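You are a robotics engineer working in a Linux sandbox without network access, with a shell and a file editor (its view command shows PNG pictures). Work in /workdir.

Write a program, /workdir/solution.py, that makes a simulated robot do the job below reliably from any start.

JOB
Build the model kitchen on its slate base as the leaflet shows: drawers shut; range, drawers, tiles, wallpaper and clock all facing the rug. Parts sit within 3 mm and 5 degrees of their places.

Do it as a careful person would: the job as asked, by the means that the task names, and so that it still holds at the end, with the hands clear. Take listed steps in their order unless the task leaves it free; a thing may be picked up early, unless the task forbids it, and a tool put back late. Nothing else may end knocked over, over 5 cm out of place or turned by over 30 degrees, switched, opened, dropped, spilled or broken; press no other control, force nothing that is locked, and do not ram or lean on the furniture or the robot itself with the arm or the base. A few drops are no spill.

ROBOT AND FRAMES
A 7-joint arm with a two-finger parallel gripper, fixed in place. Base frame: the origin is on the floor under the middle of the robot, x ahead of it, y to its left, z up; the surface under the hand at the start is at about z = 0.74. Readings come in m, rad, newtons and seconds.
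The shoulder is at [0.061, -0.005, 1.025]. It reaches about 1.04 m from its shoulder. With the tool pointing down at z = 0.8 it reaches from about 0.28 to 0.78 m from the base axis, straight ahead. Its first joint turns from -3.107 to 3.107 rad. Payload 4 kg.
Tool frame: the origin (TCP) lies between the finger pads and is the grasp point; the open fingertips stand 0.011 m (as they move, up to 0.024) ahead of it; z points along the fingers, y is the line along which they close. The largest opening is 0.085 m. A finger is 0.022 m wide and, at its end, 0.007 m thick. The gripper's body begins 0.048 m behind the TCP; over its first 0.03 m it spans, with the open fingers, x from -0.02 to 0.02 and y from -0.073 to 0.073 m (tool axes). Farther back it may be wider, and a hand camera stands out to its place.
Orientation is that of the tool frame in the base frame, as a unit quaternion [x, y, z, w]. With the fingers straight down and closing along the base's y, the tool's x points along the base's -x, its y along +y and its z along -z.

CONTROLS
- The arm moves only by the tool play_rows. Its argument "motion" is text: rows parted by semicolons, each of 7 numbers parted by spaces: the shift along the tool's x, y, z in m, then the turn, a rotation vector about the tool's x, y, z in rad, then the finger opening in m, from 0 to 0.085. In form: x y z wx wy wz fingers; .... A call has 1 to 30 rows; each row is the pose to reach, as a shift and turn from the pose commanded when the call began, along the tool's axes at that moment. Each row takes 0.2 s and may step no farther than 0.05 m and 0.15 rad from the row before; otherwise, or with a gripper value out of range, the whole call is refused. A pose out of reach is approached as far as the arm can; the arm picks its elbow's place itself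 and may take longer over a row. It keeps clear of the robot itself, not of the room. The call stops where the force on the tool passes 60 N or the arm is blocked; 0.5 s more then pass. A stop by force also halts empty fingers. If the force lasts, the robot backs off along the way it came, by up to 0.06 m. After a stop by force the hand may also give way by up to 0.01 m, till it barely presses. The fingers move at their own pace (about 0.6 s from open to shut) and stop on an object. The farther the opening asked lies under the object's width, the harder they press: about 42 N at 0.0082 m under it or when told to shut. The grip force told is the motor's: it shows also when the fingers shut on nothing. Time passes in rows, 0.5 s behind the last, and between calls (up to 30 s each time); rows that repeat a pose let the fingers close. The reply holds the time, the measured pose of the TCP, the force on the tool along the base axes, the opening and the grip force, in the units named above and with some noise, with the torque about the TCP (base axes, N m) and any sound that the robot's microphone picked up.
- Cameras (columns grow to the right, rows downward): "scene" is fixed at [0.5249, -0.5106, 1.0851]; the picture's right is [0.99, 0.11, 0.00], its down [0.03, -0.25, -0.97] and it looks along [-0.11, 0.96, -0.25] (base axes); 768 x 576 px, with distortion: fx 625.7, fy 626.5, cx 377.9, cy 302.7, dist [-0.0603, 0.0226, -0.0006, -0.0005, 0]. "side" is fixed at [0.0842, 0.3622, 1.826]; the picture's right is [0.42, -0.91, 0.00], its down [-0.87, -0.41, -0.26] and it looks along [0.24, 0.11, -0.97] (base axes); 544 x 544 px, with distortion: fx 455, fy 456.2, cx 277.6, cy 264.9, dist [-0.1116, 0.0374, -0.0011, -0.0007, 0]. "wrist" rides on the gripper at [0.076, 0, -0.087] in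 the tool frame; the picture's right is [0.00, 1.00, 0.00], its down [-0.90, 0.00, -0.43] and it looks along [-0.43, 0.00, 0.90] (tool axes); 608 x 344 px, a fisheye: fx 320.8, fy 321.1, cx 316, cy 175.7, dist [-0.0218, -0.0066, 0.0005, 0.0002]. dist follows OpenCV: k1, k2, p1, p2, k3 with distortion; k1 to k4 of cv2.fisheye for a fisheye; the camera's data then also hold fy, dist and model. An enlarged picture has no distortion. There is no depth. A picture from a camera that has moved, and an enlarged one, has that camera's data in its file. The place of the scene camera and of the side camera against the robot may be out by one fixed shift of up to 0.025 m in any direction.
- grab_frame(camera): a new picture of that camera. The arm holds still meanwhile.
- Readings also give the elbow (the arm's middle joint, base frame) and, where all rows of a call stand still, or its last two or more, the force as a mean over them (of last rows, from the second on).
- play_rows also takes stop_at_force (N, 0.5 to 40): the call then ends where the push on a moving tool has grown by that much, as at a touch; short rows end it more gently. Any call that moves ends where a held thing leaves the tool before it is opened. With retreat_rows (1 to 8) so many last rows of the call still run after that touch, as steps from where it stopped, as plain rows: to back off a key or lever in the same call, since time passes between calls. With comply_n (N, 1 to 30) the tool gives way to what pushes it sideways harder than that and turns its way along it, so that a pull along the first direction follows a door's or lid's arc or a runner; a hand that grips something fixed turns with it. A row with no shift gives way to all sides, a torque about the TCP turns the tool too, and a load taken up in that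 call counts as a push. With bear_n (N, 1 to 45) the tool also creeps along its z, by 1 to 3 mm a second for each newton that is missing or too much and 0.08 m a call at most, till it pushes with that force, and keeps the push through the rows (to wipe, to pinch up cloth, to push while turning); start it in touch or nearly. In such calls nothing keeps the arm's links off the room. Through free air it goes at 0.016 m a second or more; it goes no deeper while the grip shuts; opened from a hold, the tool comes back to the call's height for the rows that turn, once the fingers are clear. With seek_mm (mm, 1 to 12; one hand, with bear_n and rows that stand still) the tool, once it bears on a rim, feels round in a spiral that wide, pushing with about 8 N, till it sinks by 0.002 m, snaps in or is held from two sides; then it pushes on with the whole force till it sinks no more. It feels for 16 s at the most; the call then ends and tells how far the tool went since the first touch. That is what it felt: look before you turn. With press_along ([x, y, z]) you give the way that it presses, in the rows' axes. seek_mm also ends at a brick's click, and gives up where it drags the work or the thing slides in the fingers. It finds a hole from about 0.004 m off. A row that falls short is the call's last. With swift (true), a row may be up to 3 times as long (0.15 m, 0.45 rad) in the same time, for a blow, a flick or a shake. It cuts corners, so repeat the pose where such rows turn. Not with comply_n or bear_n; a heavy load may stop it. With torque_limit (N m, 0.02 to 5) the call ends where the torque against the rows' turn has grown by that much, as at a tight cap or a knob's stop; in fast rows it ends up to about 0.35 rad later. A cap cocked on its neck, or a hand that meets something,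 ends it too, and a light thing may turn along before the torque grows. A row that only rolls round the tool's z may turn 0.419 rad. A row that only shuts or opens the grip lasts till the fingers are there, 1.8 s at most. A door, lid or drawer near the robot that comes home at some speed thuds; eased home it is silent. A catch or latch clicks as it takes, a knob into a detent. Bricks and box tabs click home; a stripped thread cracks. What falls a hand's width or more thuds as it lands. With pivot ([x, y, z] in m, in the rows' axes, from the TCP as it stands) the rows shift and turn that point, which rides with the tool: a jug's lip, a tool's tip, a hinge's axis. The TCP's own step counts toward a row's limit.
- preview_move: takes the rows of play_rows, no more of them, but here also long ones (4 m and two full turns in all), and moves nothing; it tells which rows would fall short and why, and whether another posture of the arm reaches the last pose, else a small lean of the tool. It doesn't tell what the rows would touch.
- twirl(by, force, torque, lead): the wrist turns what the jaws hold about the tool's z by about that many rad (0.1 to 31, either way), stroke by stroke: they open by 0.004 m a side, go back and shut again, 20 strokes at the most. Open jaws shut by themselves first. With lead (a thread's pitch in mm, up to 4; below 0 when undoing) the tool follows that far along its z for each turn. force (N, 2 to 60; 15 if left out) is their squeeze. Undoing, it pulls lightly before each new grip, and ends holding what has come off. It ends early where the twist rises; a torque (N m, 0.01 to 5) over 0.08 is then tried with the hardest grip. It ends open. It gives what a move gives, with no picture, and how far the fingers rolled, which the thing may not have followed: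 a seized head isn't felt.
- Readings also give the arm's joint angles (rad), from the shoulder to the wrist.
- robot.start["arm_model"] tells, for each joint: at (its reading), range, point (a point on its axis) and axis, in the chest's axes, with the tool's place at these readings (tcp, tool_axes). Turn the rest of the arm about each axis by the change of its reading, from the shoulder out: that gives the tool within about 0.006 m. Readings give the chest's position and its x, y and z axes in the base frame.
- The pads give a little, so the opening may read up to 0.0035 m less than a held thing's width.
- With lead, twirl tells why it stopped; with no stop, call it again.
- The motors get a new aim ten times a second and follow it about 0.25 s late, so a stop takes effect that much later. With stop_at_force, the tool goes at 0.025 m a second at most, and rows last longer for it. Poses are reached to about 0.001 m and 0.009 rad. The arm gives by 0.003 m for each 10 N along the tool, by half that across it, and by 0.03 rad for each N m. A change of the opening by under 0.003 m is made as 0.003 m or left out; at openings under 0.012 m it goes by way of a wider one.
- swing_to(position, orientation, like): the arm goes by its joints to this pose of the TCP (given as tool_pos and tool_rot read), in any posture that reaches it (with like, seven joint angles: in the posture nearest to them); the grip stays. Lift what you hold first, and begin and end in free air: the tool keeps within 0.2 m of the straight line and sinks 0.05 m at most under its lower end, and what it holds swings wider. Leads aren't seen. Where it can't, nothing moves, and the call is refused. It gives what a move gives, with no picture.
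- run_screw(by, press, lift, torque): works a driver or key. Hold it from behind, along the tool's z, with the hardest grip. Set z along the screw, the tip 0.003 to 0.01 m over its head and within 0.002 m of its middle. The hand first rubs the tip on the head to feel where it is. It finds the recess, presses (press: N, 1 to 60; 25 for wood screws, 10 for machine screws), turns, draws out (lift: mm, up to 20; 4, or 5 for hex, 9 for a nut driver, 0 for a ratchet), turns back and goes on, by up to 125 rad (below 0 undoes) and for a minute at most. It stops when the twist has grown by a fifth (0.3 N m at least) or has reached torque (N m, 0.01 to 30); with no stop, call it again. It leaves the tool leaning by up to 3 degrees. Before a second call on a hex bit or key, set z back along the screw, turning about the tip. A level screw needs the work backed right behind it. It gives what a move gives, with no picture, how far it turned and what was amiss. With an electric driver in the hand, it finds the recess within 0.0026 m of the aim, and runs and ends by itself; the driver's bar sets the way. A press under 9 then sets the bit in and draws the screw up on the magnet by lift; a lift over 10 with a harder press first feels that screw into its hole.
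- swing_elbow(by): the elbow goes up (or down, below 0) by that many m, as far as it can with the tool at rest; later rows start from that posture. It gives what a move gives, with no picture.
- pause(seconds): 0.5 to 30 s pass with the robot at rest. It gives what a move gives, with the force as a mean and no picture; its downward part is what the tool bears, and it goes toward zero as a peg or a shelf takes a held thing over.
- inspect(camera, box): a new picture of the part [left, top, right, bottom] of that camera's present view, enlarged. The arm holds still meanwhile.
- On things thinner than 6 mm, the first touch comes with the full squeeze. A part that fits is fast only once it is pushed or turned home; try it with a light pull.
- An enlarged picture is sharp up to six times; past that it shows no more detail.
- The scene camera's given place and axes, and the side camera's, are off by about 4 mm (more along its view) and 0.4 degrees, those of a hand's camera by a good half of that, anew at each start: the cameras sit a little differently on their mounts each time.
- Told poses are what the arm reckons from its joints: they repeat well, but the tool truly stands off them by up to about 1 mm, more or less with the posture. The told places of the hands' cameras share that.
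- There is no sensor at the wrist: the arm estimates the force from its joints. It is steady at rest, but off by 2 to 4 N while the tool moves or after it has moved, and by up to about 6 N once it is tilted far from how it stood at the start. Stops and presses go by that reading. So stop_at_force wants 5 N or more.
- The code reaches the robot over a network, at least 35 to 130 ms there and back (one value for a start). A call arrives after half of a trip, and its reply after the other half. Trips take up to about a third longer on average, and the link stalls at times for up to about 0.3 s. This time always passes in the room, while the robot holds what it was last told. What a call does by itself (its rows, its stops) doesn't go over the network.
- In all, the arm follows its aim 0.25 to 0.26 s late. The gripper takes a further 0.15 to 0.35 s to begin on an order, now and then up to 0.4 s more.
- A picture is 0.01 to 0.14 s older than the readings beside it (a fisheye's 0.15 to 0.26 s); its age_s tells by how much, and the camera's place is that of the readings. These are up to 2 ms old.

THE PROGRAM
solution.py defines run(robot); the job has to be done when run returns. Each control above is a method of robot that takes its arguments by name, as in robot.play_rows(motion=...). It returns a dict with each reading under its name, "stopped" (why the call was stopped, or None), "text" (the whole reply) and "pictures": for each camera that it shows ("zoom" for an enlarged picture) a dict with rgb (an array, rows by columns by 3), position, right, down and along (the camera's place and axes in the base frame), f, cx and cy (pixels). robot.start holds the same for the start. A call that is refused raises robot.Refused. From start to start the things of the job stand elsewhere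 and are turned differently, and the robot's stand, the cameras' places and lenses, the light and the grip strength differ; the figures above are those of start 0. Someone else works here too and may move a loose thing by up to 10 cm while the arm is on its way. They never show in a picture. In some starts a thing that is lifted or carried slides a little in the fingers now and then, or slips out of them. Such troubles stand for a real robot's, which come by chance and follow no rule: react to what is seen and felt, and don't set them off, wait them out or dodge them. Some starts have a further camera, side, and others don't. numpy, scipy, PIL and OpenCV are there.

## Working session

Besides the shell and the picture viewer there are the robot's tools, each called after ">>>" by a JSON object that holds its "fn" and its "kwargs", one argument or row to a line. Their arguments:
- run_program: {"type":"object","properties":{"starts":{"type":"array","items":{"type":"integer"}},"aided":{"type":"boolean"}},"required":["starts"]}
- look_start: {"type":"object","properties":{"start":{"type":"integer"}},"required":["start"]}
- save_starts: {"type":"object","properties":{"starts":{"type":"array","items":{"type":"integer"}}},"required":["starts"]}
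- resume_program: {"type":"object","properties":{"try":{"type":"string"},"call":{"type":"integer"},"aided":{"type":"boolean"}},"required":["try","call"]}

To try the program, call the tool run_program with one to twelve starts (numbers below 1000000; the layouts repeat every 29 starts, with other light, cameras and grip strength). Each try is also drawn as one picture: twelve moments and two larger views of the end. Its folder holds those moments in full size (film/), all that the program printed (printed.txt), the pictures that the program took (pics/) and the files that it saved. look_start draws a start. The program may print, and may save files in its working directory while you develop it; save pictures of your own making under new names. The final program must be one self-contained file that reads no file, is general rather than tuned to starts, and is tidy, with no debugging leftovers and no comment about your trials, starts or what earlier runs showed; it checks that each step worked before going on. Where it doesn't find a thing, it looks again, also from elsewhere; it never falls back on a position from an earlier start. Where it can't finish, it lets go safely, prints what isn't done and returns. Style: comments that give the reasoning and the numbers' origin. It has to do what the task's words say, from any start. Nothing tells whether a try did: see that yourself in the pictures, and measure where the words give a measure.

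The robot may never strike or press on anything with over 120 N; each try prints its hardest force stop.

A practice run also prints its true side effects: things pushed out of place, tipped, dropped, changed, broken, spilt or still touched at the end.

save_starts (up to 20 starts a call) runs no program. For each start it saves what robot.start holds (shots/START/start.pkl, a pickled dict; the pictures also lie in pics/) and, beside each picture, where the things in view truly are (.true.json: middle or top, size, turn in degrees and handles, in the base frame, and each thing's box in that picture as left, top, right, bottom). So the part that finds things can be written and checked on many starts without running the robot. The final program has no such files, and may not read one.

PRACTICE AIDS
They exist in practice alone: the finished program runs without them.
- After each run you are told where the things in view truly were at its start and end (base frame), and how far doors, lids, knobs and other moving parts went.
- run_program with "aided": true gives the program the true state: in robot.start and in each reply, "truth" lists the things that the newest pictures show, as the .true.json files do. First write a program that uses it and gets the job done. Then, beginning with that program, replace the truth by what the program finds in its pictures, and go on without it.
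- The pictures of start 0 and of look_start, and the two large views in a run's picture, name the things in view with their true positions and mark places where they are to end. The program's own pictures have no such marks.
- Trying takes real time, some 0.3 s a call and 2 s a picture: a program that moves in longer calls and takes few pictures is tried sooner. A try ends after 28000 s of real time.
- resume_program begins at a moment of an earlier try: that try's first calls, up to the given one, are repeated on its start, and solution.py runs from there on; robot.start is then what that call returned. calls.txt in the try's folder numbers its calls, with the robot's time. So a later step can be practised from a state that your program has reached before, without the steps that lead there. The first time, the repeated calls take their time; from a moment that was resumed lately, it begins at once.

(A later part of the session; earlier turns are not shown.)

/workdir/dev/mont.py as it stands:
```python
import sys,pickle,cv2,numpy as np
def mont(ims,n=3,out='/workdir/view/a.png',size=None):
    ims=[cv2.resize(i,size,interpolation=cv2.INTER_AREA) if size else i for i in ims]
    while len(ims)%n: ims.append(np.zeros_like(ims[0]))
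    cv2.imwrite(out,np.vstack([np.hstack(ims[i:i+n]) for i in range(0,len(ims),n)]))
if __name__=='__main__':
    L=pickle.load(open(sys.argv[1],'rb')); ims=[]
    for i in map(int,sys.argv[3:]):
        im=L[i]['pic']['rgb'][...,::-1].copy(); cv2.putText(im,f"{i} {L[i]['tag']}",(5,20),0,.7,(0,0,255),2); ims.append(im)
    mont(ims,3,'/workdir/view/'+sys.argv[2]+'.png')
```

```bash
cd /workdir; ls; ls src dev runs; wc -l src/* dev/*.py
```

```text
dev
pics
runs
shots
solution.py
src
start0
view
dev:
MS.pkl
__pycache__
base.py
fit.py
g1.py
lib.py
m1.py
m2.py
m3.py
m4.py
m5.py
meas.py
mont.py
rect.py
t1.py
x008.py

runs:
003_start0
004_start0
005_start0
006_start0
006_start29
006_start58
007_start0
007_start29
008_start0
009_start0
010_start0
011_start0
012_start0
012_start16
013_start0
014_start1
014_start23
015_start10
015_start11
015_start12
015_start13
015_start16
015_start23
015_start5
015_start7

src:
a_geom.py
b_arm.py
c_view.py
d_parts.py
  158 src/a_geom.py
  159 src/b_arm.py
  255 src/c_view.py
   38 src/d_parts.py
  122 dev/base.py
   50 dev/fit.py
   10 dev/g1.py
   28 dev/lib.py
   39 dev/m1.py
   22 dev/m2.py
   35 dev/m3.py
   20 dev/m4.py
   19 dev/m5.py
   65 dev/meas.py
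   10 dev/mont.py
   16 dev/rect.py
    9 dev/t1.py
   52 dev/x008.py
 1107 total
```

```bash
cd /workdir; cat src/a_geom.py src/b_arm.py
```

```text
import functools
import itertools

import cv2
import numpy as np
from scipy import fft
from scipy.optimize import least_squares
from scipy.spatial import ConvexHull
from scipy.spatial.transform import Rotation

MM = 0.001
DEG = np.pi / 180
EX, EY, EZ = np.eye(3)


# ---------------------------------------------------------------- poses (4 x 4 matrices)

def unit(v):
    return v / np.maximum(np.linalg.norm(v, axis=-1, keepdims=True), 1e-12)


def turn(w):
    return cv2.Rodrigues(np.asarray(w, float))[0]


def turn_of(R):
    return Rotation.from_matrix(R[:3, :3]).as_rotvec()


def pose(p=(0, 0, 0), R=None):
    T = np.eye(4)
    T[:3, 3] = p
    if R is not None:
        T[:3, :3] = R
    return T


def flat(x, y, z, yaw=0.0):
    return pose((x, y, z), turn(EZ * yaw))


def spin(w):
    return pose(R=turn(w))


def inv(T):
    return pose(-T[:3, 3] @ T[:3, :3], T[:3, :3].T)


def apply(T, X):
    return np.asarray(X) @ T[:3, :3].T + T[:3, 3]


def moved(T, d):
    return pose(T[:3, 3] + d, T[:3, :3])


def yaw_of(T):
    return np.arctan2(T[1, 0], T[0, 0])


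def wrap(a):
    return (a + np.pi) % (2 * np.pi) - np.pi


def between(A, B, s):
    return pose(A[:3, 3] + s * (B[:3, 3] - A[:3, 3]), A[:3, :3] @ turn(s * turn_of(inv(A) @ B)))


def apart(A, B):
    """Distance and angle between two poses."""
    return np.linalg.norm(A[:3, 3] - B[:3, 3]), np.linalg.norm(turn_of(inv(A) @ B))


# ---------------------------------------------------------------- shapes (given in mm)

def box(x0, x1, y0, y1, z0, z1):
    return np.array(list(itertools.product((x0, x1), (y0, y1), (z0, z1))), float)


def lathe(profile, x=0.0, y=0.0, sides=36):
    """Corners of a convex round body with the given (radius, height) profile."""
    a = np.arange(sides) * 2 * np.pi / sides
    return np.vstack([np.c_[x + r * np.cos(a), y + r * np.sin(a), np.full(sides, z)] for r, z in profile])


class Shape:
    """A rigid thing as a union of convex solids, with points spaced along all its edges.

    `paint` lists strokes (from, to, normal) of patterns on a face; each is brighter on its left.
    """

    def __init__(self, solids, paint=(), step=2.0):
        self.solids = [corners * MM for corners in solids]
        self.corners = np.vstack(self.solids)
        self.planes, edges = [], []
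        for number, corners in enumerate(solids):
            hull = ConvexHull(corners * MM)
            self.planes.append(np.unique(hull.equations.round(7), axis=0))
            for i, (tri, others) in enumerate(zip(hull.simplices, hull.neighbors)):
                for k, j in enumerate(others):
                    n1, n2 = hull.equations[i, :3], hull.equations[j, :3]
                    if i < j and n1 @ n2 < 0.9999:
                        edges.append((*np.delete(hull.points[tri], k, 0), n1, n2, np.zeros(3), number))
        for a, b, n in paint:
            a, b, n = np.array(a) * MM, np.array(b) * MM, np.array(n, float)
            edges.append((a, b, n, n, unit(np.cross(n, b - a)), -1))
        rows, owner = [], []
        for a, b, n1, n2, bright, number in edges:
            count = int(np.ceil(np.linalg.norm(b - a) / (step * MM) - 0.01))
            for s in (np.arange(count) + 0.5) / count:
                rows.append([a + s * (b - a), (b - a) / count, n1, n2, bright])
                owner.append(number)
        p, span, n1, n2, bright = np.array(rows).transpose(1, 0, 2)
        # An edge that lies flush against another solid of the same thing does not show.
        e = 0.05 * MM
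        out1, out2 = unit(n1 - n2 * np.sum(n1 * n2, 1)[:, None]), unit(n2 - n1 * np.sum(n1 * n2, 1)[:, None])
        keep = np.ones(len(p), bool)
        for number, h in enumerate(self.planes):
            for probe in (p + e * (out1 - n2), p + e * (out2 - n1)):
                keep &= ((probe @ h[:, :3].T + h[:, 3]).max(1) > 0) | np.isin(owner, (number, -1))
        self.p, self.span, self.n1, self.n2, self.bright = p[keep], span[keep], n1[keep], n2[keep], bright[keep]
        self.crease = (np.sum(self.n1 * self.n2, 1) < np.cos(40 * DEG)) | self.bright.any(1)
        self.all_planes, self.first_plane = np.vstack(self.planes), np.cumsum([0] + [len(h) for h in self.planes[:-1]])
        self.lo, self.hi = self.corners.min(0), self.corners.max(0)
        self.middle, self.radius = (self.lo + self.hi) / 2, np.linalg.norm(self.hi - self.lo) / 2

    def distance(self, X):
        """Lower bound of the distance from the points to the shape; negative inside."""
        heights = X @ self.all_planes[:, :3].T + self.all_planes[:, 3]
        return np.maximum.reduceat(heights, self.first_plane, axis=1).min(1)

    def hides(self, X, eye, grow=-0.04 * MM):
        """Which of the points have this shape between them and the eye."""
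        hidden = np.zeros(len(X), bool)
        sight = unit(X - eye)
        near = np.flatnonzero(np.linalg.norm(np.cross(sight, self.middle - eye), axis=1) < self.radius + abs(grow))
        for h in self.planes if len(near) else ():
            at_point = X[near] @ h[:, :3].T + h[:, 3] - grow
            rate = h[:, :3] @ eye + h[:, 3] - grow - at_point
            s = -at_point / np.where(np.abs(rate) < 1e-12, 1e-12, rate)
            enter = np.where(rate < 0, s, 0).max(1).clip(0)
            leave = np.where(rate >= 0, s, 1).min(1)
            hidden[near[enter < leave]] = True
        return hidden


def gap(a, A, b, B, limit):
    """The gap between shape a at pose A and shape b at pose B, or `limit` if it is wider."""
    D = inv(B) @ A
    corners = apply(D, a.corners)
    if (corners.min(0) > b.hi + limit).any() or (corners.max(0) < b.lo - limit).any():
        return limit
    for shape, X in ((b, apply(D, a.p)), (a, apply(inv(D), b.p))):
        X = X[((X > shape.lo - abs(limit)) & (X < shape.hi + abs(limit))).all(1)]
        if len(X):
            limit = min(limit, shape.distance(X).min())
    return limit


# ---------------------------------------------------------------- the arm and its hand

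TABLE = 0.740
# Link lengths as robot.start["arm_model"] gives them: upper arm, forearm, wrist to TCP.
SHOULDER = np.array([0.06, 0.0, 1.0247])
UPPER_ARM, FOREARM, HAND = 0.4208, 0.3143, 0.3095
REACH = 0.722  # of the wrist; leaves the elbow bent by 20 degrees, clear of the stretched posture
WIDE_OPEN = 0.085
DOWN = np.diag([1.0, -1.0, -1.0])  # fingers straight down, camera towards +x
CAMERA = pose((0.076, 0, -0.087), turn(EY * -0.4444) @ turn(EZ * np.pi / 2))  # in the tool frame


def joints(T):
    """Joint angles for a tool pose with the elbow at its highest; None where the arm cannot go."""
    w = T[:3, 3] - HAND * T[:3, 2] - SHOULDER
    d = np.linalg.norm(w)
    if d > REACH or np.hypot(w[0], w[1]) < 0.23 or d < 0.27:
        return None
    q1 = np.arctan2(w[1], w[0])
    q4 = np.arccos((d * d - UPPER_ARM ** 2 - FOREARM ** 2) / (2 * UPPER_ARM * FOREARM))
    q2 = np.arccos(w[2] / d) - np.arctan2(FOREARM * np.sin(q4), UPPER_ARM + FOREARM * np.cos(q4))
    W = (turn(EZ * q1) @ turn(EY * (q2 + q4))).T @ T[:3, :3]
    q5, q6, q7 = -np.arctan2(W[1, 2], W[0, 2]), np.arccos(np.clip(W[2, 2], -1, 1)), -np.arctan2(-W[2, 1], W[2, 0])
    # Joint 6 ends at 2.04 and joint 7 at 3.05; near q6 = 0 the wrist would flip over.
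    if not 0.25 < q6 < 1.97 or abs(q5) > 2.0 or abs(q7) > 3.0:
        return None
    return np.array([q1, q2, 0.0, q4, q5, q6, q7])


def fingertip(opening):
    """How far the fingertips stand ahead of the TCP: they swing on links 57 mm long."""
    return 0.0243 - 0.965 * (0.0569 - np.sqrt(0.05715 ** 2 - (opening / 2 - 0.005) ** 2))


def prism(x, outline):
    """A (y, z) outline drawn out from -x to x."""
    return np.array([(s * x, y, z) for s in (1, -1) for y, z in outline], float)


@functools.lru_cache(None)
def hand_shape(millimetres):
    """Fingers, linkage, body, camera and last arm link at that opening, as measured in pictures."""
    y, tip = millimetres / 2, fingertip(millimetres * MM) / MM
    crank_y, crank_z = np.interp(millimetres, (0, 30, 85), (62, 67, 70)), -np.interp(millimetres, (0, 30, 85), (63, 70, 90))
    finger = [prism(11, [(y, tip), (y + 7, tip), (y + 7, tip - 37.5), (y, tip - 37.5)]),
              prism(7.5, [(y + 7, tip - 6), (y + 13.5, tip - 7), (y + 17, tip - 38), (y + 7, tip - 38)]),
              prism(14, [(y + 5, tip - 38), (y + 14, tip - 33), (y + 31, tip - 41), (crank_y, crank_z),
                         (crank_y, crank_z - 14), (35, -105), (10, -60)]),
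              prism(19.5, [(y + 3, tip - 49), (y + 16, tip - 46), (28, -75), (6, -62)])]
    body = [box(-20, 20, -36, 36, -100, -48), lathe([(39, -150), (39, -92)], sides=10),
            lathe([(47, -370), (47, -150)], sides=10), box(-55, -30, -18, 18, -120, -80),
            box(32, 77, -43, 43, -162, -137)]
    camera = box(35, 98, -18, 18, -120, -80)
    seen = finger + [f * [1, -1, 1] for f in finger] + body[:1]
    return Shape(seen + body[1:] + [camera], step=5), Shape(seen, step=50)


def hand(opening):
    return hand_shape(round(opening / MM))[0]


class Arm:
    """The robot's calls in terms of tool poses in the base frame."""

    def __init__(self, robot):
        self.robot, self.lens = robot, robot.start["pictures"]["wrist"]
        self.mount = np.eye(4)  # where the wrist camera truly sits, against its told place
        self.offset = np.zeros(3)  # of the camera's told place against the tool's; up to 1 mm
        self.note(robot.start)
        self.aim, self.grip = self.tool, WIDE_OPEN

    def note(self, reply):
        self.reply, self.opening = reply, reply["opening"]
        self.tool = pose(reply["tool_pos"] + self.offset, Rotation.from_quat(reply["tool_rot"]).as_matrix())
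        self.force = np.array(reply.get("mean force", reply["wrist_force"]))

    def pause(self, seconds=0.5):
        self.note(self.robot.pause(seconds=seconds))

    def follow(self, poses, stride=0.035, settle=False, **options):
        """Goes through the poses in straight lines; tells whether it got to the end.

        Rows count from the commanded pose, so that is tracked here; only after a stop, or where
        the arm fell short, is it taken anew from the readings.
        """
        rows, last = [], self.aim
        for T in poses:
            far, angle = apart(last, T)
            count = int(max(1, np.ceil(far / stride), np.ceil(angle / 0.12)))
            rows += [between(last, T, (k + 1) / count) for k in range(count)]
            last = T
        rows += [last] * 2 * settle  # the last half millimetre takes 0.4 s more
        # 16 rows keep a call's turn under 2 rad, where rotation vectors still step evenly.
        for first in range(0, len(rows), 16):
            steps = [inv(self.aim) @ T for T in rows[first:first + 16]]
            motion = ";".join(" ".join(f"{v:.6f}" for v in (*D[:3, 3], *turn_of(D), self.grip)) for D in steps)
            self.note(self.robot.play_rows(motion=motion, **options))
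            self.aim = self.aim @ steps[-1]
            if self.reply["stopped"] or not self.arrived():
                self.pause()
                if self.reply["stopped"] or not self.arrived():
                    self.aim = self.tool
                    return False
        return True

    def arrived(self):
        far, angle = apart(self.tool, self.aim)
        return far < 4 * MM and angle < 0.03

        self.grip = float(np.clip(opening, 0, WIDE_OPEN))
        self.note(self.robot.play_rows(motion=f"0 0 0 0 0 0 {self.grip:.4f}"))

    def pixel(self, X):
        """Where points show in the fisheye picture."""
        Y = apply(inv(self.tool @ CAMERA), X)
        r = np.maximum(np.hypot(Y[..., 0], Y[..., 1]), 1e-9)
        angle = np.arctan2(r, Y[..., 2])
        return (self.lens["f"] * angle / r)[..., None] * Y[..., :2] + [self.lens["cx"], self.lens["cy"]]

    def picture(self, X=None, half=1.0):
        """An enlarged picture of what lies within `half` (m) of the point X, or of the middle."""
        size = np.array(self.lens["rgb"].shape[1::-1])
        middle, span = size / 2, size[1] / 2
        if X is not None:
            far = np.linalg.norm(X - apply(self.tool, CAMERA[:3, 3]))
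            span = np.clip(self.lens["f"] * np.arctan(half / far), size[1] / 10, span)
            middle = np.clip(self.pixel(X), span, size - span)
        reply = self.robot.inspect(camera="wrist", box=[int(round(v)) for v in (*(middle - span), *(middle + span))])
        view = View(reply["pictures"]["zoom"], self.mount, self.opening)
        # Poses are counted as the camera's places are, so that what is seen can be aimed at.
        shift = view.tool[:3, 3] - self.tool[:3, 3]
        self.offset, self.aim, self.tool = self.offset + shift, moved(self.aim, shift), view.tool
        return view


def polar(T):
    """A tool pose as bearing, radius, height, lean (two numbers) and roll, seen from the shoulder."""
    x, y, _ = T[:3, 3] - SHOULDER
    bearing = np.arctan2(y, x)
    R = turn(EZ * -bearing) @ T[:3, :3]
    lean = unit(np.cross(-EZ, R[:, 2])) * np.arccos(np.clip(-R[2, 2], -1, 1))
    return np.array([bearing, np.hypot(x, y), T[2, 3], lean[0], lean[1], yaw_of(turn(-lean) @ R)])


def from_polar(c):
    R = turn(EZ * c[0]) @ turn([c[3], c[4], 0]) @ turn(EZ * c[5]) @ DOWN
    return pose((SHOULDER[0] + c[1] * np.cos(c[0]), SHOULDER[1] + c[1] * np.sin(c[0]), c[2]), R)


def gazing(X, far, lean=0.0, side=0.0, roll=0.0):
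    """The tool pose that has the point X `far` from the camera, in the part the fingers leave free.

    `lean` tips the fingers away from the robot, `side` to its left, `roll` turns the hand.
    """
    R = from_polar([polar(pose(X))[0], 0, 0, side, -lean, roll])[:3, :3]
    return pose(X - R @ apply(CAMERA, far * unit(np.array([0, -0.16, 1]))), R)
```

```bash
cd /workdir; cat src/c_view.py src/d_parts.py
```

```text
# ---------------------------------------------------------------- pictures and model fits

class View:
    """An enlarged (hence undistorted) picture of the wrist camera."""

    def __init__(self, picture, mount, opening):
        self.told = pose(picture["position"], np.array([picture[k] for k in ("right", "down", "along")]).T)
        self.told[:3, :3] = turn(turn_of(self.told))
        self.mount, self.opening, self.tool = mount, opening, self.told @ inv(CAMERA)
        self.blockers = [(hand_shape(round(opening / MM))[1], self.tool)]
        self.f, self.centre = picture["f"], np.array([picture["cx"], picture["cy"]])
        self.rgb = picture["rgb"]
        self.picture = picture  # DEV
        self.size = np.array(self.rgb.shape[1::-1])
        # Logarithms make an edge's strength independent of the light; the two colour
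        # differences count double as shadows hardly show in them.
        r, g, b = cv2.split(np.log(cv2.GaussianBlur(self.rgb.astype(np.float32), (0, 0), 0.7) + 12))
        self.tones = cv2.merge([(r + g + b) / 3, 1.5 * (r - g), 1.0 * (g - b)])
        self.fields = {}

    @property
    def camera(self):
        return self.told @ self.mount

    @property
    def eye(self):
        return self.camera[:3, 3]

    def project(self, X):
        Y = apply(inv(self.camera), X)
        return self.f * Y[..., :2] / np.maximum(Y[..., 2:], 1e-3) + self.centre

    def rays(self, u):
        u = np.atleast_2d(u)
        return np.c_[(u - self.centre) / self.f, np.ones(len(u))] @ self.camera[:3, :3].T

    def sample(self, image, u):
        u = u.astype(np.float32).reshape(len(u), -1, 2)
        return cv2.remap(image, u, None, cv2.INTER_LINEAR, borderMode=cv2.BORDER_REPLICATE)

    def field(self, blur):
        """Edge directions of the picture, smoothed over about `blur` pixels."""
        blur = 2.0 ** np.clip(np.round(np.log2(blur)), 0, 3)
        if blur not in self.fields:
            self.fields[blur] = edge_field(self.tones, blur)
        return self.fields[blur]

    def uncovered(self, others=()):
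        """A picture that is 1 wherever neither the hand nor one of the other things shows."""
        mask = np.zeros(self.size[::-1], np.float32)
        mask[3:-3, 3:-3] = 1
        for shape, T in (*self.blockers, *others):
            for solid in shape.solids:
                u = np.clip(self.project(apply(T, solid)), -1e5, 1e5).astype(np.int32)
                cv2.fillConvexPoly(mask, cv2.convexHull(u), 0)
        return cv2.erode(mask, np.ones((7, 7)))

    def shows(self, X, others=(), border=4):
        """Which points lie in the picture with none of the other things in front."""
        u = self.project(X)
        ok = ((u > border) & (u < self.size - border)).all(1)
        for shape, T in (*self.blockers, *others):
            back = inv(T)
            ok[ok] = ~shape.hides(apply(back, X[ok]), apply(back, self.eye), 0.3 * MM)
        return ok

    def outline(self, shape, T, others=()):
        """Indices of the shape's edge points that should show as edges."""
        eye = apply(inv(T), self.eye)
        sight = unit(eye - shape.p)
        a, b = np.sum(shape.n1 * sight, 1), np.sum(shape.n2 * sight, 1)
        i = np.flatnonzero(((a > 0) != (b > 0)) | (shape.crease & (a > 0.03) & (b > 0.03)))
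        i = i[self.shows(apply(T, shape.p[i]), others)]
        return i[~shape.hides(shape.p[i], eye)]

    def match(self, shape, T, reach, others=()):
        """Searches the picture within `reach` (m) across each model edge.

        Returns per edge point: its index, its place, the direction in which a shift of it shows,
        the offset (m) of the picture's edge along that, a weight, and its length in the picture (m).
        """
        i = self.outline(shape, T, others)
        if not len(i):
            return i, np.zeros((0, 3)), np.zeros((0, 3)), np.zeros(0), np.zeros(0), np.zeros(0)
        X, span = apply(T, shape.p[i]), shape.span[i] @ T[:3, :3].T
        normal = np.cross(span, unit(X - self.eye))
        length, normal = np.linalg.norm(normal, axis=1), unit(normal)
        u = self.project(X)
        along = self.project(X + span / 2) - self.project(X - span / 2)
        across = unit(along[:, ::-1] * [1, -1])
        scale = np.sum((self.project(X + MM * normal) - u) * across, 1) / MM
        across, scale = across * np.sign(scale)[:, None], np.maximum(np.abs(scale), 1)
        n = int(np.clip(reach * np.median(scale), 2, 60)) + 2
        steps = np.arange(-n - 0.5, n + 1)
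        line = u[:, None] + steps[:, None] * across[:, None]
        slope = np.diff(sum(self.sample(self.tones, line + s * along[:, None]) for s in (-0.4, -0.2, 0, 0.2, 0.4)) / 5, axis=1)
        strength = np.linalg.norm(slope, axis=2)
        side = np.sign(np.sum((shape.bright[i] @ T[:3, :3].T) * normal, 1))
        strength[side[:, None] * slope[..., 0] < 0] *= 0.1
        mid, offsets = strength[:, 1:-1], np.arange(-n + 1, n)
        peaks = (mid >= strength[:, :-2]) & (mid > strength[:, 2:])
        clarity = mid ** 2 / (mid ** 2 + EDGE_CONTRAST ** 2)
        k = np.argmax(peaks * clarity * mid ** 0.3 * np.exp(-(offsets / n) ** 2), 1)
        rows = np.arange(len(i))
        left, top, right = (strength[rows, k + d] for d in range(3))
        shift = offsets[k] + 0.5 * (left - right) / np.minimum(left - 2 * top + right, -1e-9)
        found = peaks[rows, k]
        return i, X, normal, np.where(found, shift, n) / scale, found * clarity[rows, k] ** 2, length


EDGE_CONTRAST = 0.015  # step in log tone per pixel at which an edge stands out from the grain


def tukey(residual, limit):
    return np.clip(1 - (residual / limit) ** 2, 0, 1) ** 2


def edge_field(tones, blur, floor=1.0):
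    """Cosine and sine of twice the angle of the edge normal, fading to 0 where nothing stands out.

    Doubling the angle makes it the same for dark-on-light and light-on-dark.
    """
    smooth = cv2.GaussianBlur(tones, (0, 0), blur / 2)
    gx, gy = (cv2.Sobel(smooth, -1, *d, scale=1 / 8) for d in ((1, 0), (0, 1)))
    xx, yy, xy = (cv2.transform(v, np.ones((1, 3))) for v in (gx * gx, gy * gy, gx * gy))
    energy = xx + yy + (floor * EDGE_CONTRAST / np.sqrt(blur)) ** 2
    return cv2.GaussianBlur(cv2.merge([(xx - yy) / energy, 2 * xy / energy]), (0, 0), blur * 0.6)


def spaced(half, step):
    n = int(np.ceil(half / step))
    return np.linspace(-half, half, 2 * n + 1)


def search(shape, poses, shifts, views, step, others=()):
    """Score of every pose under every shift, by how well the model's edges lie on the pictures'."""
    scores = np.zeros((len(poses), len(shifts)))
    for k, T in enumerate(poses):
        total = 0
        for view in views:
            i = view.outline(shape, T, others)
            i = i[::1 + len(i) // 160]
            if len(i) < 3:
                continue
            X, span = apply(T, shape.p[i]), shape.span[i] @ T[:3, :3].T
            along = view.project(X + span / 2) - view.project(X - span / 2)
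            length, (dx, dy) = np.linalg.norm(along, axis=1), unit(along).T
            field = view.field(0.8 * step * view.f / np.linalg.norm(T[:3, 3] - view.eye))
            seen = view.sample(field, view.project(X[:, None] + shifts))
            scores[k] += (length * (dy * dy - dx * dx)) @ seen[..., 0] - (length * 2 * dx * dy) @ seen[..., 1]
            total += length.sum()
        scores[k] /= max(total, 1e-9)
    return scores


def refine(shape, T, views, reaches, slack, others=()):
    """Fits the pose to the pictures' edges, searching within each of `reaches` (mm) in turn.

    `slack` gives how far the pose may be expected to lie from T: three shifts and three turns in
    T's own axes, 0 for those that are known. Returns the pose and the share of the model's edges
    that were found on it.
    """
    start, slack = T, np.maximum(slack, 1e-7)
    share = 0.0
    for reach in np.multiply(reaches, MM):
        found = [view.match(shape, T, reach, others) for view in views]
        X, normal, offset, weight, length = (np.concatenate([f[k] for f in found]) for k in range(1, 6))
        if len(X) < 6:
            return T, 0.0
        J = np.c_[normal @ T[:3, :3], np.cross(X - T[:3, 3], normal) @ T[:3, :3]]
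        gone = np.r_[apply(inv(start), T[:3, 3]), turn_of(inv(start) @ T)]
        x = np.zeros(6)
        for limit in np.linspace(1.3, 0.6, 5) * reach:
            # Every 10 mm of edge counts as one measurement that is good to a quarter of the reach.
            w = weight * tukey(offset - J @ x, limit) * length / (10 * MM) / (reach / 4) ** 2
            x = np.linalg.solve(J.T @ (J * w[:, None]) + np.diag(slack ** -2), J.T @ (w * offset) - gone / slack ** 2)
        T = T @ pose(x[:3], turn(x[3:]))
        share = np.sum(length * np.sqrt(weight) * tukey(offset - J @ x, reach)) / length.sum()
    return T, share


class Overhead:
    """A level plane as the views show it, laid out in square cells like a map."""

    def __init__(self, views, z, corner, cells, cell, others=()):
        self.z, self.corner, self.cell = z, corner, cell
        j, i = np.meshgrid(np.arange(cells[0]), np.arange(cells[1]))
        self.X = apply(corner, np.stack([j * cell, i * cell, np.full(i.shape, z - corner[2, 3])], -1))
        edges, self.tones, self.count = np.zeros((*i.shape, 2)), np.zeros((*i.shape, 3)), np.zeros(i.shape)
        for view in views:
            u = view.project(self.X)
            mask = view.sample(view.uncovered(others), u) > 0.99
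            if mask.any():
                shrink = cell * view.f / (view.eye[2] - z)
                tones = view.sample(cv2.GaussianBlur(view.tones, (0, 0), 0.3 * shrink), u)
                edges += edge_field(tones, 1.0, 1.6) * mask[..., None]
                self.tones += tones * mask[..., None]
                self.count += mask
        self.tones /= np.maximum(self.count, 1)[..., None]
        self.spectrum = fft.fft2(((edges @ [1, 1j]) / np.maximum(self.count, 1)).astype(np.complex64))

    def match(self, points, spans, yaws):
        """For every cell the best score of an outline centred there, and the yaw that gives it."""
        points, spans = points[:, :2] @ [1, 1j] / self.cell, spans[:, :2] @ [1, 1j]
        weights = -spans ** 2 / np.abs(spans) / np.abs(spans).sum()  # the normal's angle, doubled
        best, best_yaw = np.full(self.count.shape, -1.0), np.zeros(self.count.shape)
        for yaw in yaws:
            spun = np.exp(1j * (yaw - yaw_of(self.corner)))
            template, at = np.zeros(self.count.shape, np.complex64), np.round(points * spun)
            np.add.at(template, (at.imag.astype(int) % len(best), at.real.astype(int) % best.shape[1]), weights * spun ** 2)
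            score = fft.ifft2(self.spectrum * fft.fft2(template).conj()).real
            best_yaw[score > best] = yaw
            best = np.maximum(best, score)
        return best, best_yaw

    def peaks(self, score, spacing, count):
        """The cells of the highest local maxima."""
        size = 2 * int(spacing / self.cell) + 1
        i, j = np.nonzero(score == cv2.dilate(score, np.ones((size, size))))
        return [(i[k], j[k]) for k in np.argsort(-score[i, j])[:count]]


def calibrate(shape, T, views):
    """Finds how the wrist camera truly sits on its mount, from views of one thing from all sides.

    Each view is fitted on its own first, since the mount can be off by 6 mm. Returns the mount,
    the thing's pose and how many views agreed.
    """
    seen = []
    for view in views:
        shifts = np.array([(x, y, 0) for x in spaced(0.016, 0.002) for y in spaced(0.016, 0.002)])
        poses = [moved(T, EZ * z) for z in (-0.007, 0, 0.007)]
        scores = search(shape, poses, shifts, [view], 0.002)
        k, j = np.unravel_index(scores.argmax(), scores.shape)
        fit, share = refine(shape, moved(poses[k], shifts[j]), [view], (5, 4, 3, 2, 1.5, 1, 1), (0.01,) * 3 + (0.02,) * 3)
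        points = shape.p[view.outline(shape, fit)]
        if share > 0.45 and len(points) > 100:
            points = points[::len(points) // 20]
            seen.append((view.told, points, unit(apply(inv(view.camera) @ fit, points))))

    def misses(x):
        out = []
        for told, points, sight in seen:
            Y = apply(inv(told @ pose(x[:3], turn(x[3:6]))) @ flat(*x[6:]), points)
            out.append(np.cross(Y, sight) / MM)
        return out

    def residuals(x):
        # The mount is good to a few mm and tenths of a degree, the thing's height to about 1 mm.
        return np.concatenate([m.ravel() for m in misses(x)] + [x[:3] / 0.01, x[3:6] / 0.01, [(x[8] - T[2, 3]) / 0.002]])

    x = least_squares(residuals, [0, 0, 0, 0, 0, 0, *T[:3, 3], yaw_of(T)], loss="soft_l1", f_scale=0.3, x_scale=MM).x
    return pose(x[:3], turn(x[3:6])), flat(*x[6:]), sum(np.abs(m).mean() < 0.4 for m in misses(x))


# ---------------------------------------------------------------- the kit, as measured in pictures
# Each part has its origin under its middle, x along its width and its front towards -y.

def band(x0, x1, y0, y1, bright=True):
    """The long edges of a stripe painted on the plane z = 0."""
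    corners = [(x0, y0, 0), (x1, y0, 0), (x1, y1, 0), (x0, y1, 0)][::1 if bright else -1]
    return [(a, b, EZ) for a, b in zip(corners, corners[1:] + corners[:1]) if np.abs(np.subtract(a, b)).max() > 3]


def ring(x, y, r, bright):
    a = np.linspace(0, 2 * np.pi, 33)[::1 if bright else -1]
    corners = np.c_[x + r * np.cos(a), y + r * np.sin(a), 0 * a]
    return [(p, q, EZ) for p, q in zip(corners, corners[1:])]


def peg(x, y, z, height, radius):
    return lathe([(radius, z), (radius, z + height - 2.5), (0.72 * radius, z + height)], x, y, 12)


BASE_HEIGHT = 21.5 * MM
PEG_ROW, TILE_SLOT, WALL_SLOT = 13.2, 43.55, 63.5


def base_shape():
    """The base, with its origin on top: two slots, the joints of the slates and the rug's rings."""
    paint = band(-125.6, 125.6, WALL_SLOT - 3.8, WALL_SLOT + 3.8, False) + band(-95.7, 95.7, TILE_SLOT - 3.25, TILE_SLOT + 3.25, False)
    for y, x0, x1 in ((24.6, -130, 130), (-8.4, -130, 130), (-41.4, -130, -15), (-41.4, 48, 130)):
        paint += band(x0, x1, y - 0.74, y + 0.74)
    for first, y0, y1 in ((-83.2, 27, 34), (-110, -6, 22), (-83.2, -39, -10), (-110, -72, -44)):
        for x in np.arange(first, 130, 50.93):
            if y0 > -10 or not -15 < x < 48:
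                paint += band(x - 0.74, x + 0.74, y0, y1)
    for k in range(7):
        paint += ring(16, -44.7, 26.5 - 3 * k, k % 2 == 0)
    pegs = [peg(s * x, PEG_ROW, 0, 7, r) for x, r in ((40.4, 4.2), (81, 3.2), (113, 3.2)) for s in (1, -1)]
    return Shape([box(-134.8, 134.8, -74.4, 74.4, -BASE_HEIGHT / MM, 0)] + pegs, paint, 4)
```

```bash
cd /workdir; cat solution.py dev/lib.py dev/fit.py
```

```text
exec(open('/workdir/dev/lib.py').read())
LOG=open('log.txt','w')
def log(*a): print(*a,file=LOG,flush=True)
def run(robot):
    arm=Arm(robot); OUT=[]
    def go(T):
        a,b=polar(arm.aim),polar(T); q7=arm.reply['joint angles'][6]
        if abs(a[5])>2.4 and a[5]*q7<0: a[5]-=np.sign(a[5])*2*np.pi
        n=int(np.ceil(np.abs((b-a)*[20,30,30,9,9,9]).max()))
        if joints(T) is None: log('no ik',b); return False
        ok=arm.follow([from_polar(a+(b-a)*s) for s in np.arange(1,n+1)/n],settle=True)
        if not ok: log('short',b,arm.reply['text'][:200])
        if abs(arm.reply['joint angles'][2])>.55:
            q=arm.reply['joint angles']; t=arm.reply['time_s']; A=arm.tool; arm.note(robot.swing_elbow(by=.2)); log('elbow',q,arm.reply['joint angles'],round(arm.reply['time_s']-t,1),np.round(apart(A,arm.tool),4))
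        return ok
    def pic(tag,*a):
        v=arm.picture(*a); OUT.append(dict(tag=tag,pic=v.picture,opening=arm.opening)); log(tag,arm.offset*1e3,arm.reply['joint angles'],round(arm.tool[2,3],3)); return v
    at=lambda az,r,z=TABLE: np.array([.06+r*np.cos(az),r*np.sin(az),z])
    sc=robot.start['pictures']['scene']; c=sc['position']+sc['along']*(TABLE-sc['position'][2])/sc['along'][2]; az0=polar(pose(c))[0]
    log(polar(arm.tool),robot.start['joint angles'])
    V=[]; S=base_shape()
    arm.follow([moved(arm.aim,[0,0,1.1-arm.aim[2,3]])]); T=from_polar([az0,.48,1.1,0,-.3,0])
    arm.note(robot.swing_to(position=T[:3,3].tolist(),orientation=Rotation.from_matrix(T[:3,:3]).as_quat().tolist(),like=joints(T).tolist())); arm.aim=T; log('swung',arm.reply['joint angles'],apart(T,arm.tool),arm.reply['time_s'])
    for d in (-.45,0,.45):
        go(gazing(at(az0+d,.53),.4,.25)); V.append(pic('find'))
    t=time.time()
    O=Overhead(V,TABLE+BASE_HEIGHT,flat(.06,0,0,az0)@flat(.15,-.6,0),(280,480),.0025)
    i=np.abs(S.p[:,2])<1e-4; sc,yw=O.match(S.p[i],S.span[i],np.arange(0,360,2.5)*DEG)
    pk=O.peaks(sc,.05,3); log([round(sc[k],2) for k in pk],time.time()-t)
    best=None
    for dy in (0,np.pi):
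        T=flat(*O.X[pk[0]],yw[pk[0]]+dy); v=max(V,key=lambda v:len(v.outline(S,T)))
        T,sh=refine(S,T,[v],(6,5,4,3,2,1.5,1.5),np.array([.01,.01,.01,.02,.02,.05])); log(sh,T[:3,3]*1e3,turn_of(T)/DEG)
        if best is None or sh>best[0]: best=sh,T
    B=best[1]; X=B[:3,3]
    for far,lean,side,roll in ((.33,.27,0,0),(.34,0,0,1.3),(.34,0,0,2.6),(.34,0,0,-1.3),(.34,0,0,-2.6),(.38,0,.4,0),(.38,0,-.4,0)):
        if go(gazing(X,far,lean,side,roll)): pic('cal',X,.16)
    for y,z,lean0,xs in ((-.02,0,.25,(-.45,-.27,-.09,.09,.27,.43)),(.2,0,.35,(.43,.27,.09,-.09,-.27,-.45)),(.28,.14,.8,(-.42,-.22,0,.22))):
        for x in xs:
            P=apply(B,(x,y,z-BASE_HEIGHT))
            for lean in sorted(np.arange(0,1.2,.05),key=lambda l:abs(l-lean0)):
                T=next(T for far in np.arange(.3,.8,.01) for T in [gazing(P,far,lean)] if T[2,3]>1.01 and far>.36)
                if joints(T) is not None and polar(T)[1]<.62 and joints(T)[1]>.1:
                    go(T); pic('survey' if z==0 else 'tall'); break
            else: log('none',x,y)
    if 'truth' in robot.start:
        th=[t for t in truth(START) if 'tile' in t['name']][0]; R=flat(*th['centre'][:2],TABLE,th['yaw']*DEG)
        def eye(P,E,roll=0):
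            P,E=apply(R,P),apply(R,E); d=unit(P-E); right=unit(np.cross(d,EZ)); C=pose(E,np.array([right,np.cross(d,right),d]).T@turn(EX*-.16)@turn(EZ*roll)); T=C@inv(CAMERA)
            if go(moved(T,[0,0,max(0,1.01-T[2,3])])) or 1:
                if go(T): pic('rack',P,.12); pic('rackzoom',P,.04); go(moved(T,[0,0,max(0,1.01-T[2,3])]))
        eye((-.08,.02,.015),(-.26,.02,.32)); eye((-.08,.02,.015),(-.24,-.08,.3)); eye((.08,.02,.015),(.22,-.06,.3)); eye((0,0,.05),(0,-.17,.33)); eye((0,.02,.05),(0,.022,.38))
    pickle.dump(dict(pics=OUT,B=B),open('log.pkl','wb'))
import os; START=int(os.getcwd().split('start')[-1])
import sys,pickle,glob,time,json
for _f in sorted(glob.glob('/workdir/src/[a-z]_*.py')): exec(compile(open(_f).read(),_f,'exec'))
sys.path.insert(0,'/workdir/dev')
from mont import mont
np.set_printoptions(precision=2,suppress=True,linewidth=180)
def loadrun(d,M=None):
    L=pickle.load(open(d+'/log.pkl','rb')); M=np.eye(4) if M is None else M; V=[]
    for l in L['pics']: v=View(l['pic'],M,l['opening']); v.tag=l['tag']; V.append(v)
    return L,V
def untone(t):
    m,a,b=t[...,0],t[...,1]/1.5,t[...,2]; g=m-(a-b)/3
    return np.clip(np.exp(np.stack([g-b,g,g+a],-1))-12,0,255).astype(np.uint8)
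def bright(im): return (255*(im/255.)**0.75).astype(np.uint8)
def draw(v,items,crop=True,size=608,m=20,dot=14):
    lo=np.zeros(2); hi=v.size*1.
    if crop:
        us=np.vstack([v.project(apply(T,s.corners)) for s,T in items]); lo=np.maximum(us.min(0)-m,0); hi=np.minimum(us.max(0)+m,v.size)
    k=size/max(max(hi-lo),10)
    im=bright(cv2.warpAffine(v.rgb[...,::-1],np.array([[k,0,-k*lo[0]],[0,k,-k*lo[1]]]),(size,size),flags=cv2.INTER_CUBIC)).copy()
    for n,(s,T) in enumerate(items):
        i=v.outline(s,T,items[:n]+items[n+1:])
        for u in (v.project(apply(T,s.p[i]))-lo)*k: cv2.circle(im,(int(u[0]*16),int(u[1]*16)),dot,(0,0,255),-1,cv2.LINE_AA,4)
    return im
def truth(s):
    th={}
    for f in glob.glob(f'/workdir/shots/{s%29}/pics/*.true.json'):
        for t in json.load(open(f))['things']: th[(t['name'],*t['centre'])]=t
    return list(th.values())
exec(open('/workdir/dev/lib.py').read())
from scipy.spatial import cKDTree
def fitall(items,M,reaches,free_mount=False,percam=0,verbose=True):
    """items: dicts with build(params)->Shape, par{}, free[], T, views, dof"""
    for reach in reaches:
        cols=0
        for it in items: it['c']=cols; cols+=len(it['dof'])+len(it['free'])
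        mc=cols; cols+=6*free_mount
        vs=list({id(v):v for it in items for v in it['views']}.values()); vc={id(v):cols+3*k for k,v in enumerate(vs)}
        if percam: cols+=3*len(vs)
        JJ=[];rr=[];ww=[]
        for it in items:
            s=it['shape']=it['build'](**it['par']); T=it['T']; tree=None; dP=[]
            for k in it['free']:
                s2=it['build'](**{**it['par'],k:it['par'][k]+0.01})
                j=cKDTree(np.c_[s2.p,unit(s2.span)**2*.001,(s2.n1+s2.n2)*.001]).query(np.c_[s.p,unit(s.span)**2*.001,(s.n1+s.n2)*.001])[1]
                d=(s2.p[j]-s.p)/0.01; e=unit(s.span); d-=e*np.sum(d*e,1)[:,None]; d[np.linalg.norm(d,axis=1)>0.005]=0; dP.append(d)
            for v in it['views']:
                i,X,n,r,w,l=v.match(s,T,reach*MM)
                J=np.zeros((len(i),cols)); c=it['c']
                J[:,c:c+len(it['dof'])]=np.c_[n,np.cross(X-T[:3,3],n)][:,it['dof']]
                for k,d in enumerate(dP): J[:,c+len(it['dof'])+k]=np.sum((d[i]@T[:3,:3].T)*n,1)
                if free_mount: J[:,mc:mc+6]=-np.c_[n@v.camera[:3,:3],np.cross(X-v.eye,n)@v.camera[:3,:3]]
                if percam: J[:,vc[id(v)]:vc[id(v)]+3]=-n
                JJ.append(J);rr.append(r);ww.append(w*l/MM/2)
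        J=np.vstack(JJ);r=np.concatenate(rr);w0=np.concatenate(ww); x=np.zeros(cols)
        pri=np.full(cols,1e-9); x0=np.zeros(cols)
        if percam:
            for v in vs: pri[vc[id(v)]:vc[id(v)]+3]=percam; x0[vc[id(v)]:vc[id(v)]+3]=-getattr(v,'off',np.zeros(3))
        for k in range(6):
            w=w0*tukey(r-J@x,reach*MM*(1.3-0.12*k)); x=np.linalg.solve(J.T@(J*w[:,None])+np.diag(pri),J.T@(w*r)+pri*x0)
        for it in items:
            c=it['c']; d=np.zeros(6); d[it['dof']]=x[c:c+len(it['dof'])]
            it['T']=pose(it['T'][:3,3]+d[:3],turn(d[3:])@it['T'][:3,:3])
            for k,nm in enumerate(it['free']): it['par'][nm]+=float(np.clip(x[c+len(it['dof'])+k],-reach,reach))
        if free_mount: M[:]=M@pose(x[mc:mc+3],turn(x[mc+3:mc+6]))
        if percam:
            for v in vs: d=x[vc[id(v)]:vc[id(v)]+3]; v.off=getattr(v,'off',np.zeros(3))+d; v.told[:3,3]+=d
    if verbose:
        print('rms',np.sqrt(np.sum(w*(r-J@x)**2)/w.sum())/MM,'inl',w.sum()/w0.sum(),'mount',M[:3,3]/MM,turn_of(M)/DEG)
        for it in items: it['shape']=it['build'](**it['par']); print(it['build'].__name__,it['T'][:3,3]/MM,round(yaw_of(it['T'])/DEG,2),{k:round(v,2) for k,v in it['par'].items() if k in it['free']})
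def grid(h,s,hz=0):
    g=spaced(h,s); return np.array([(x,y,z) for x in g for y in g for z in (spaced(hz,s) if hz else [0])])
def coarse(shape,T,views,h=0.012,yaws=(0,),step=0.001):
    sh=grid(h,step); ps=[T@spin(EZ*a*DEG) for a in yaws]; sc=search(shape,ps,sh,views,step)
    k,j=np.unravel_index(sc.argmax(),sc.shape); return moved(ps[k],sh[j]),sc.max()

def calrun(d):
    M=np.eye(4); L,V=loadrun(d,M); B=flat(*L['B'][:2,3],TABLE+BASE_HEIGHT,yaw_of(L['B']))
    M[:],B,n=calibrate(base_shape(),B,[v for v in V if v.tag in('cal','find')]); return V,M,B,n
```

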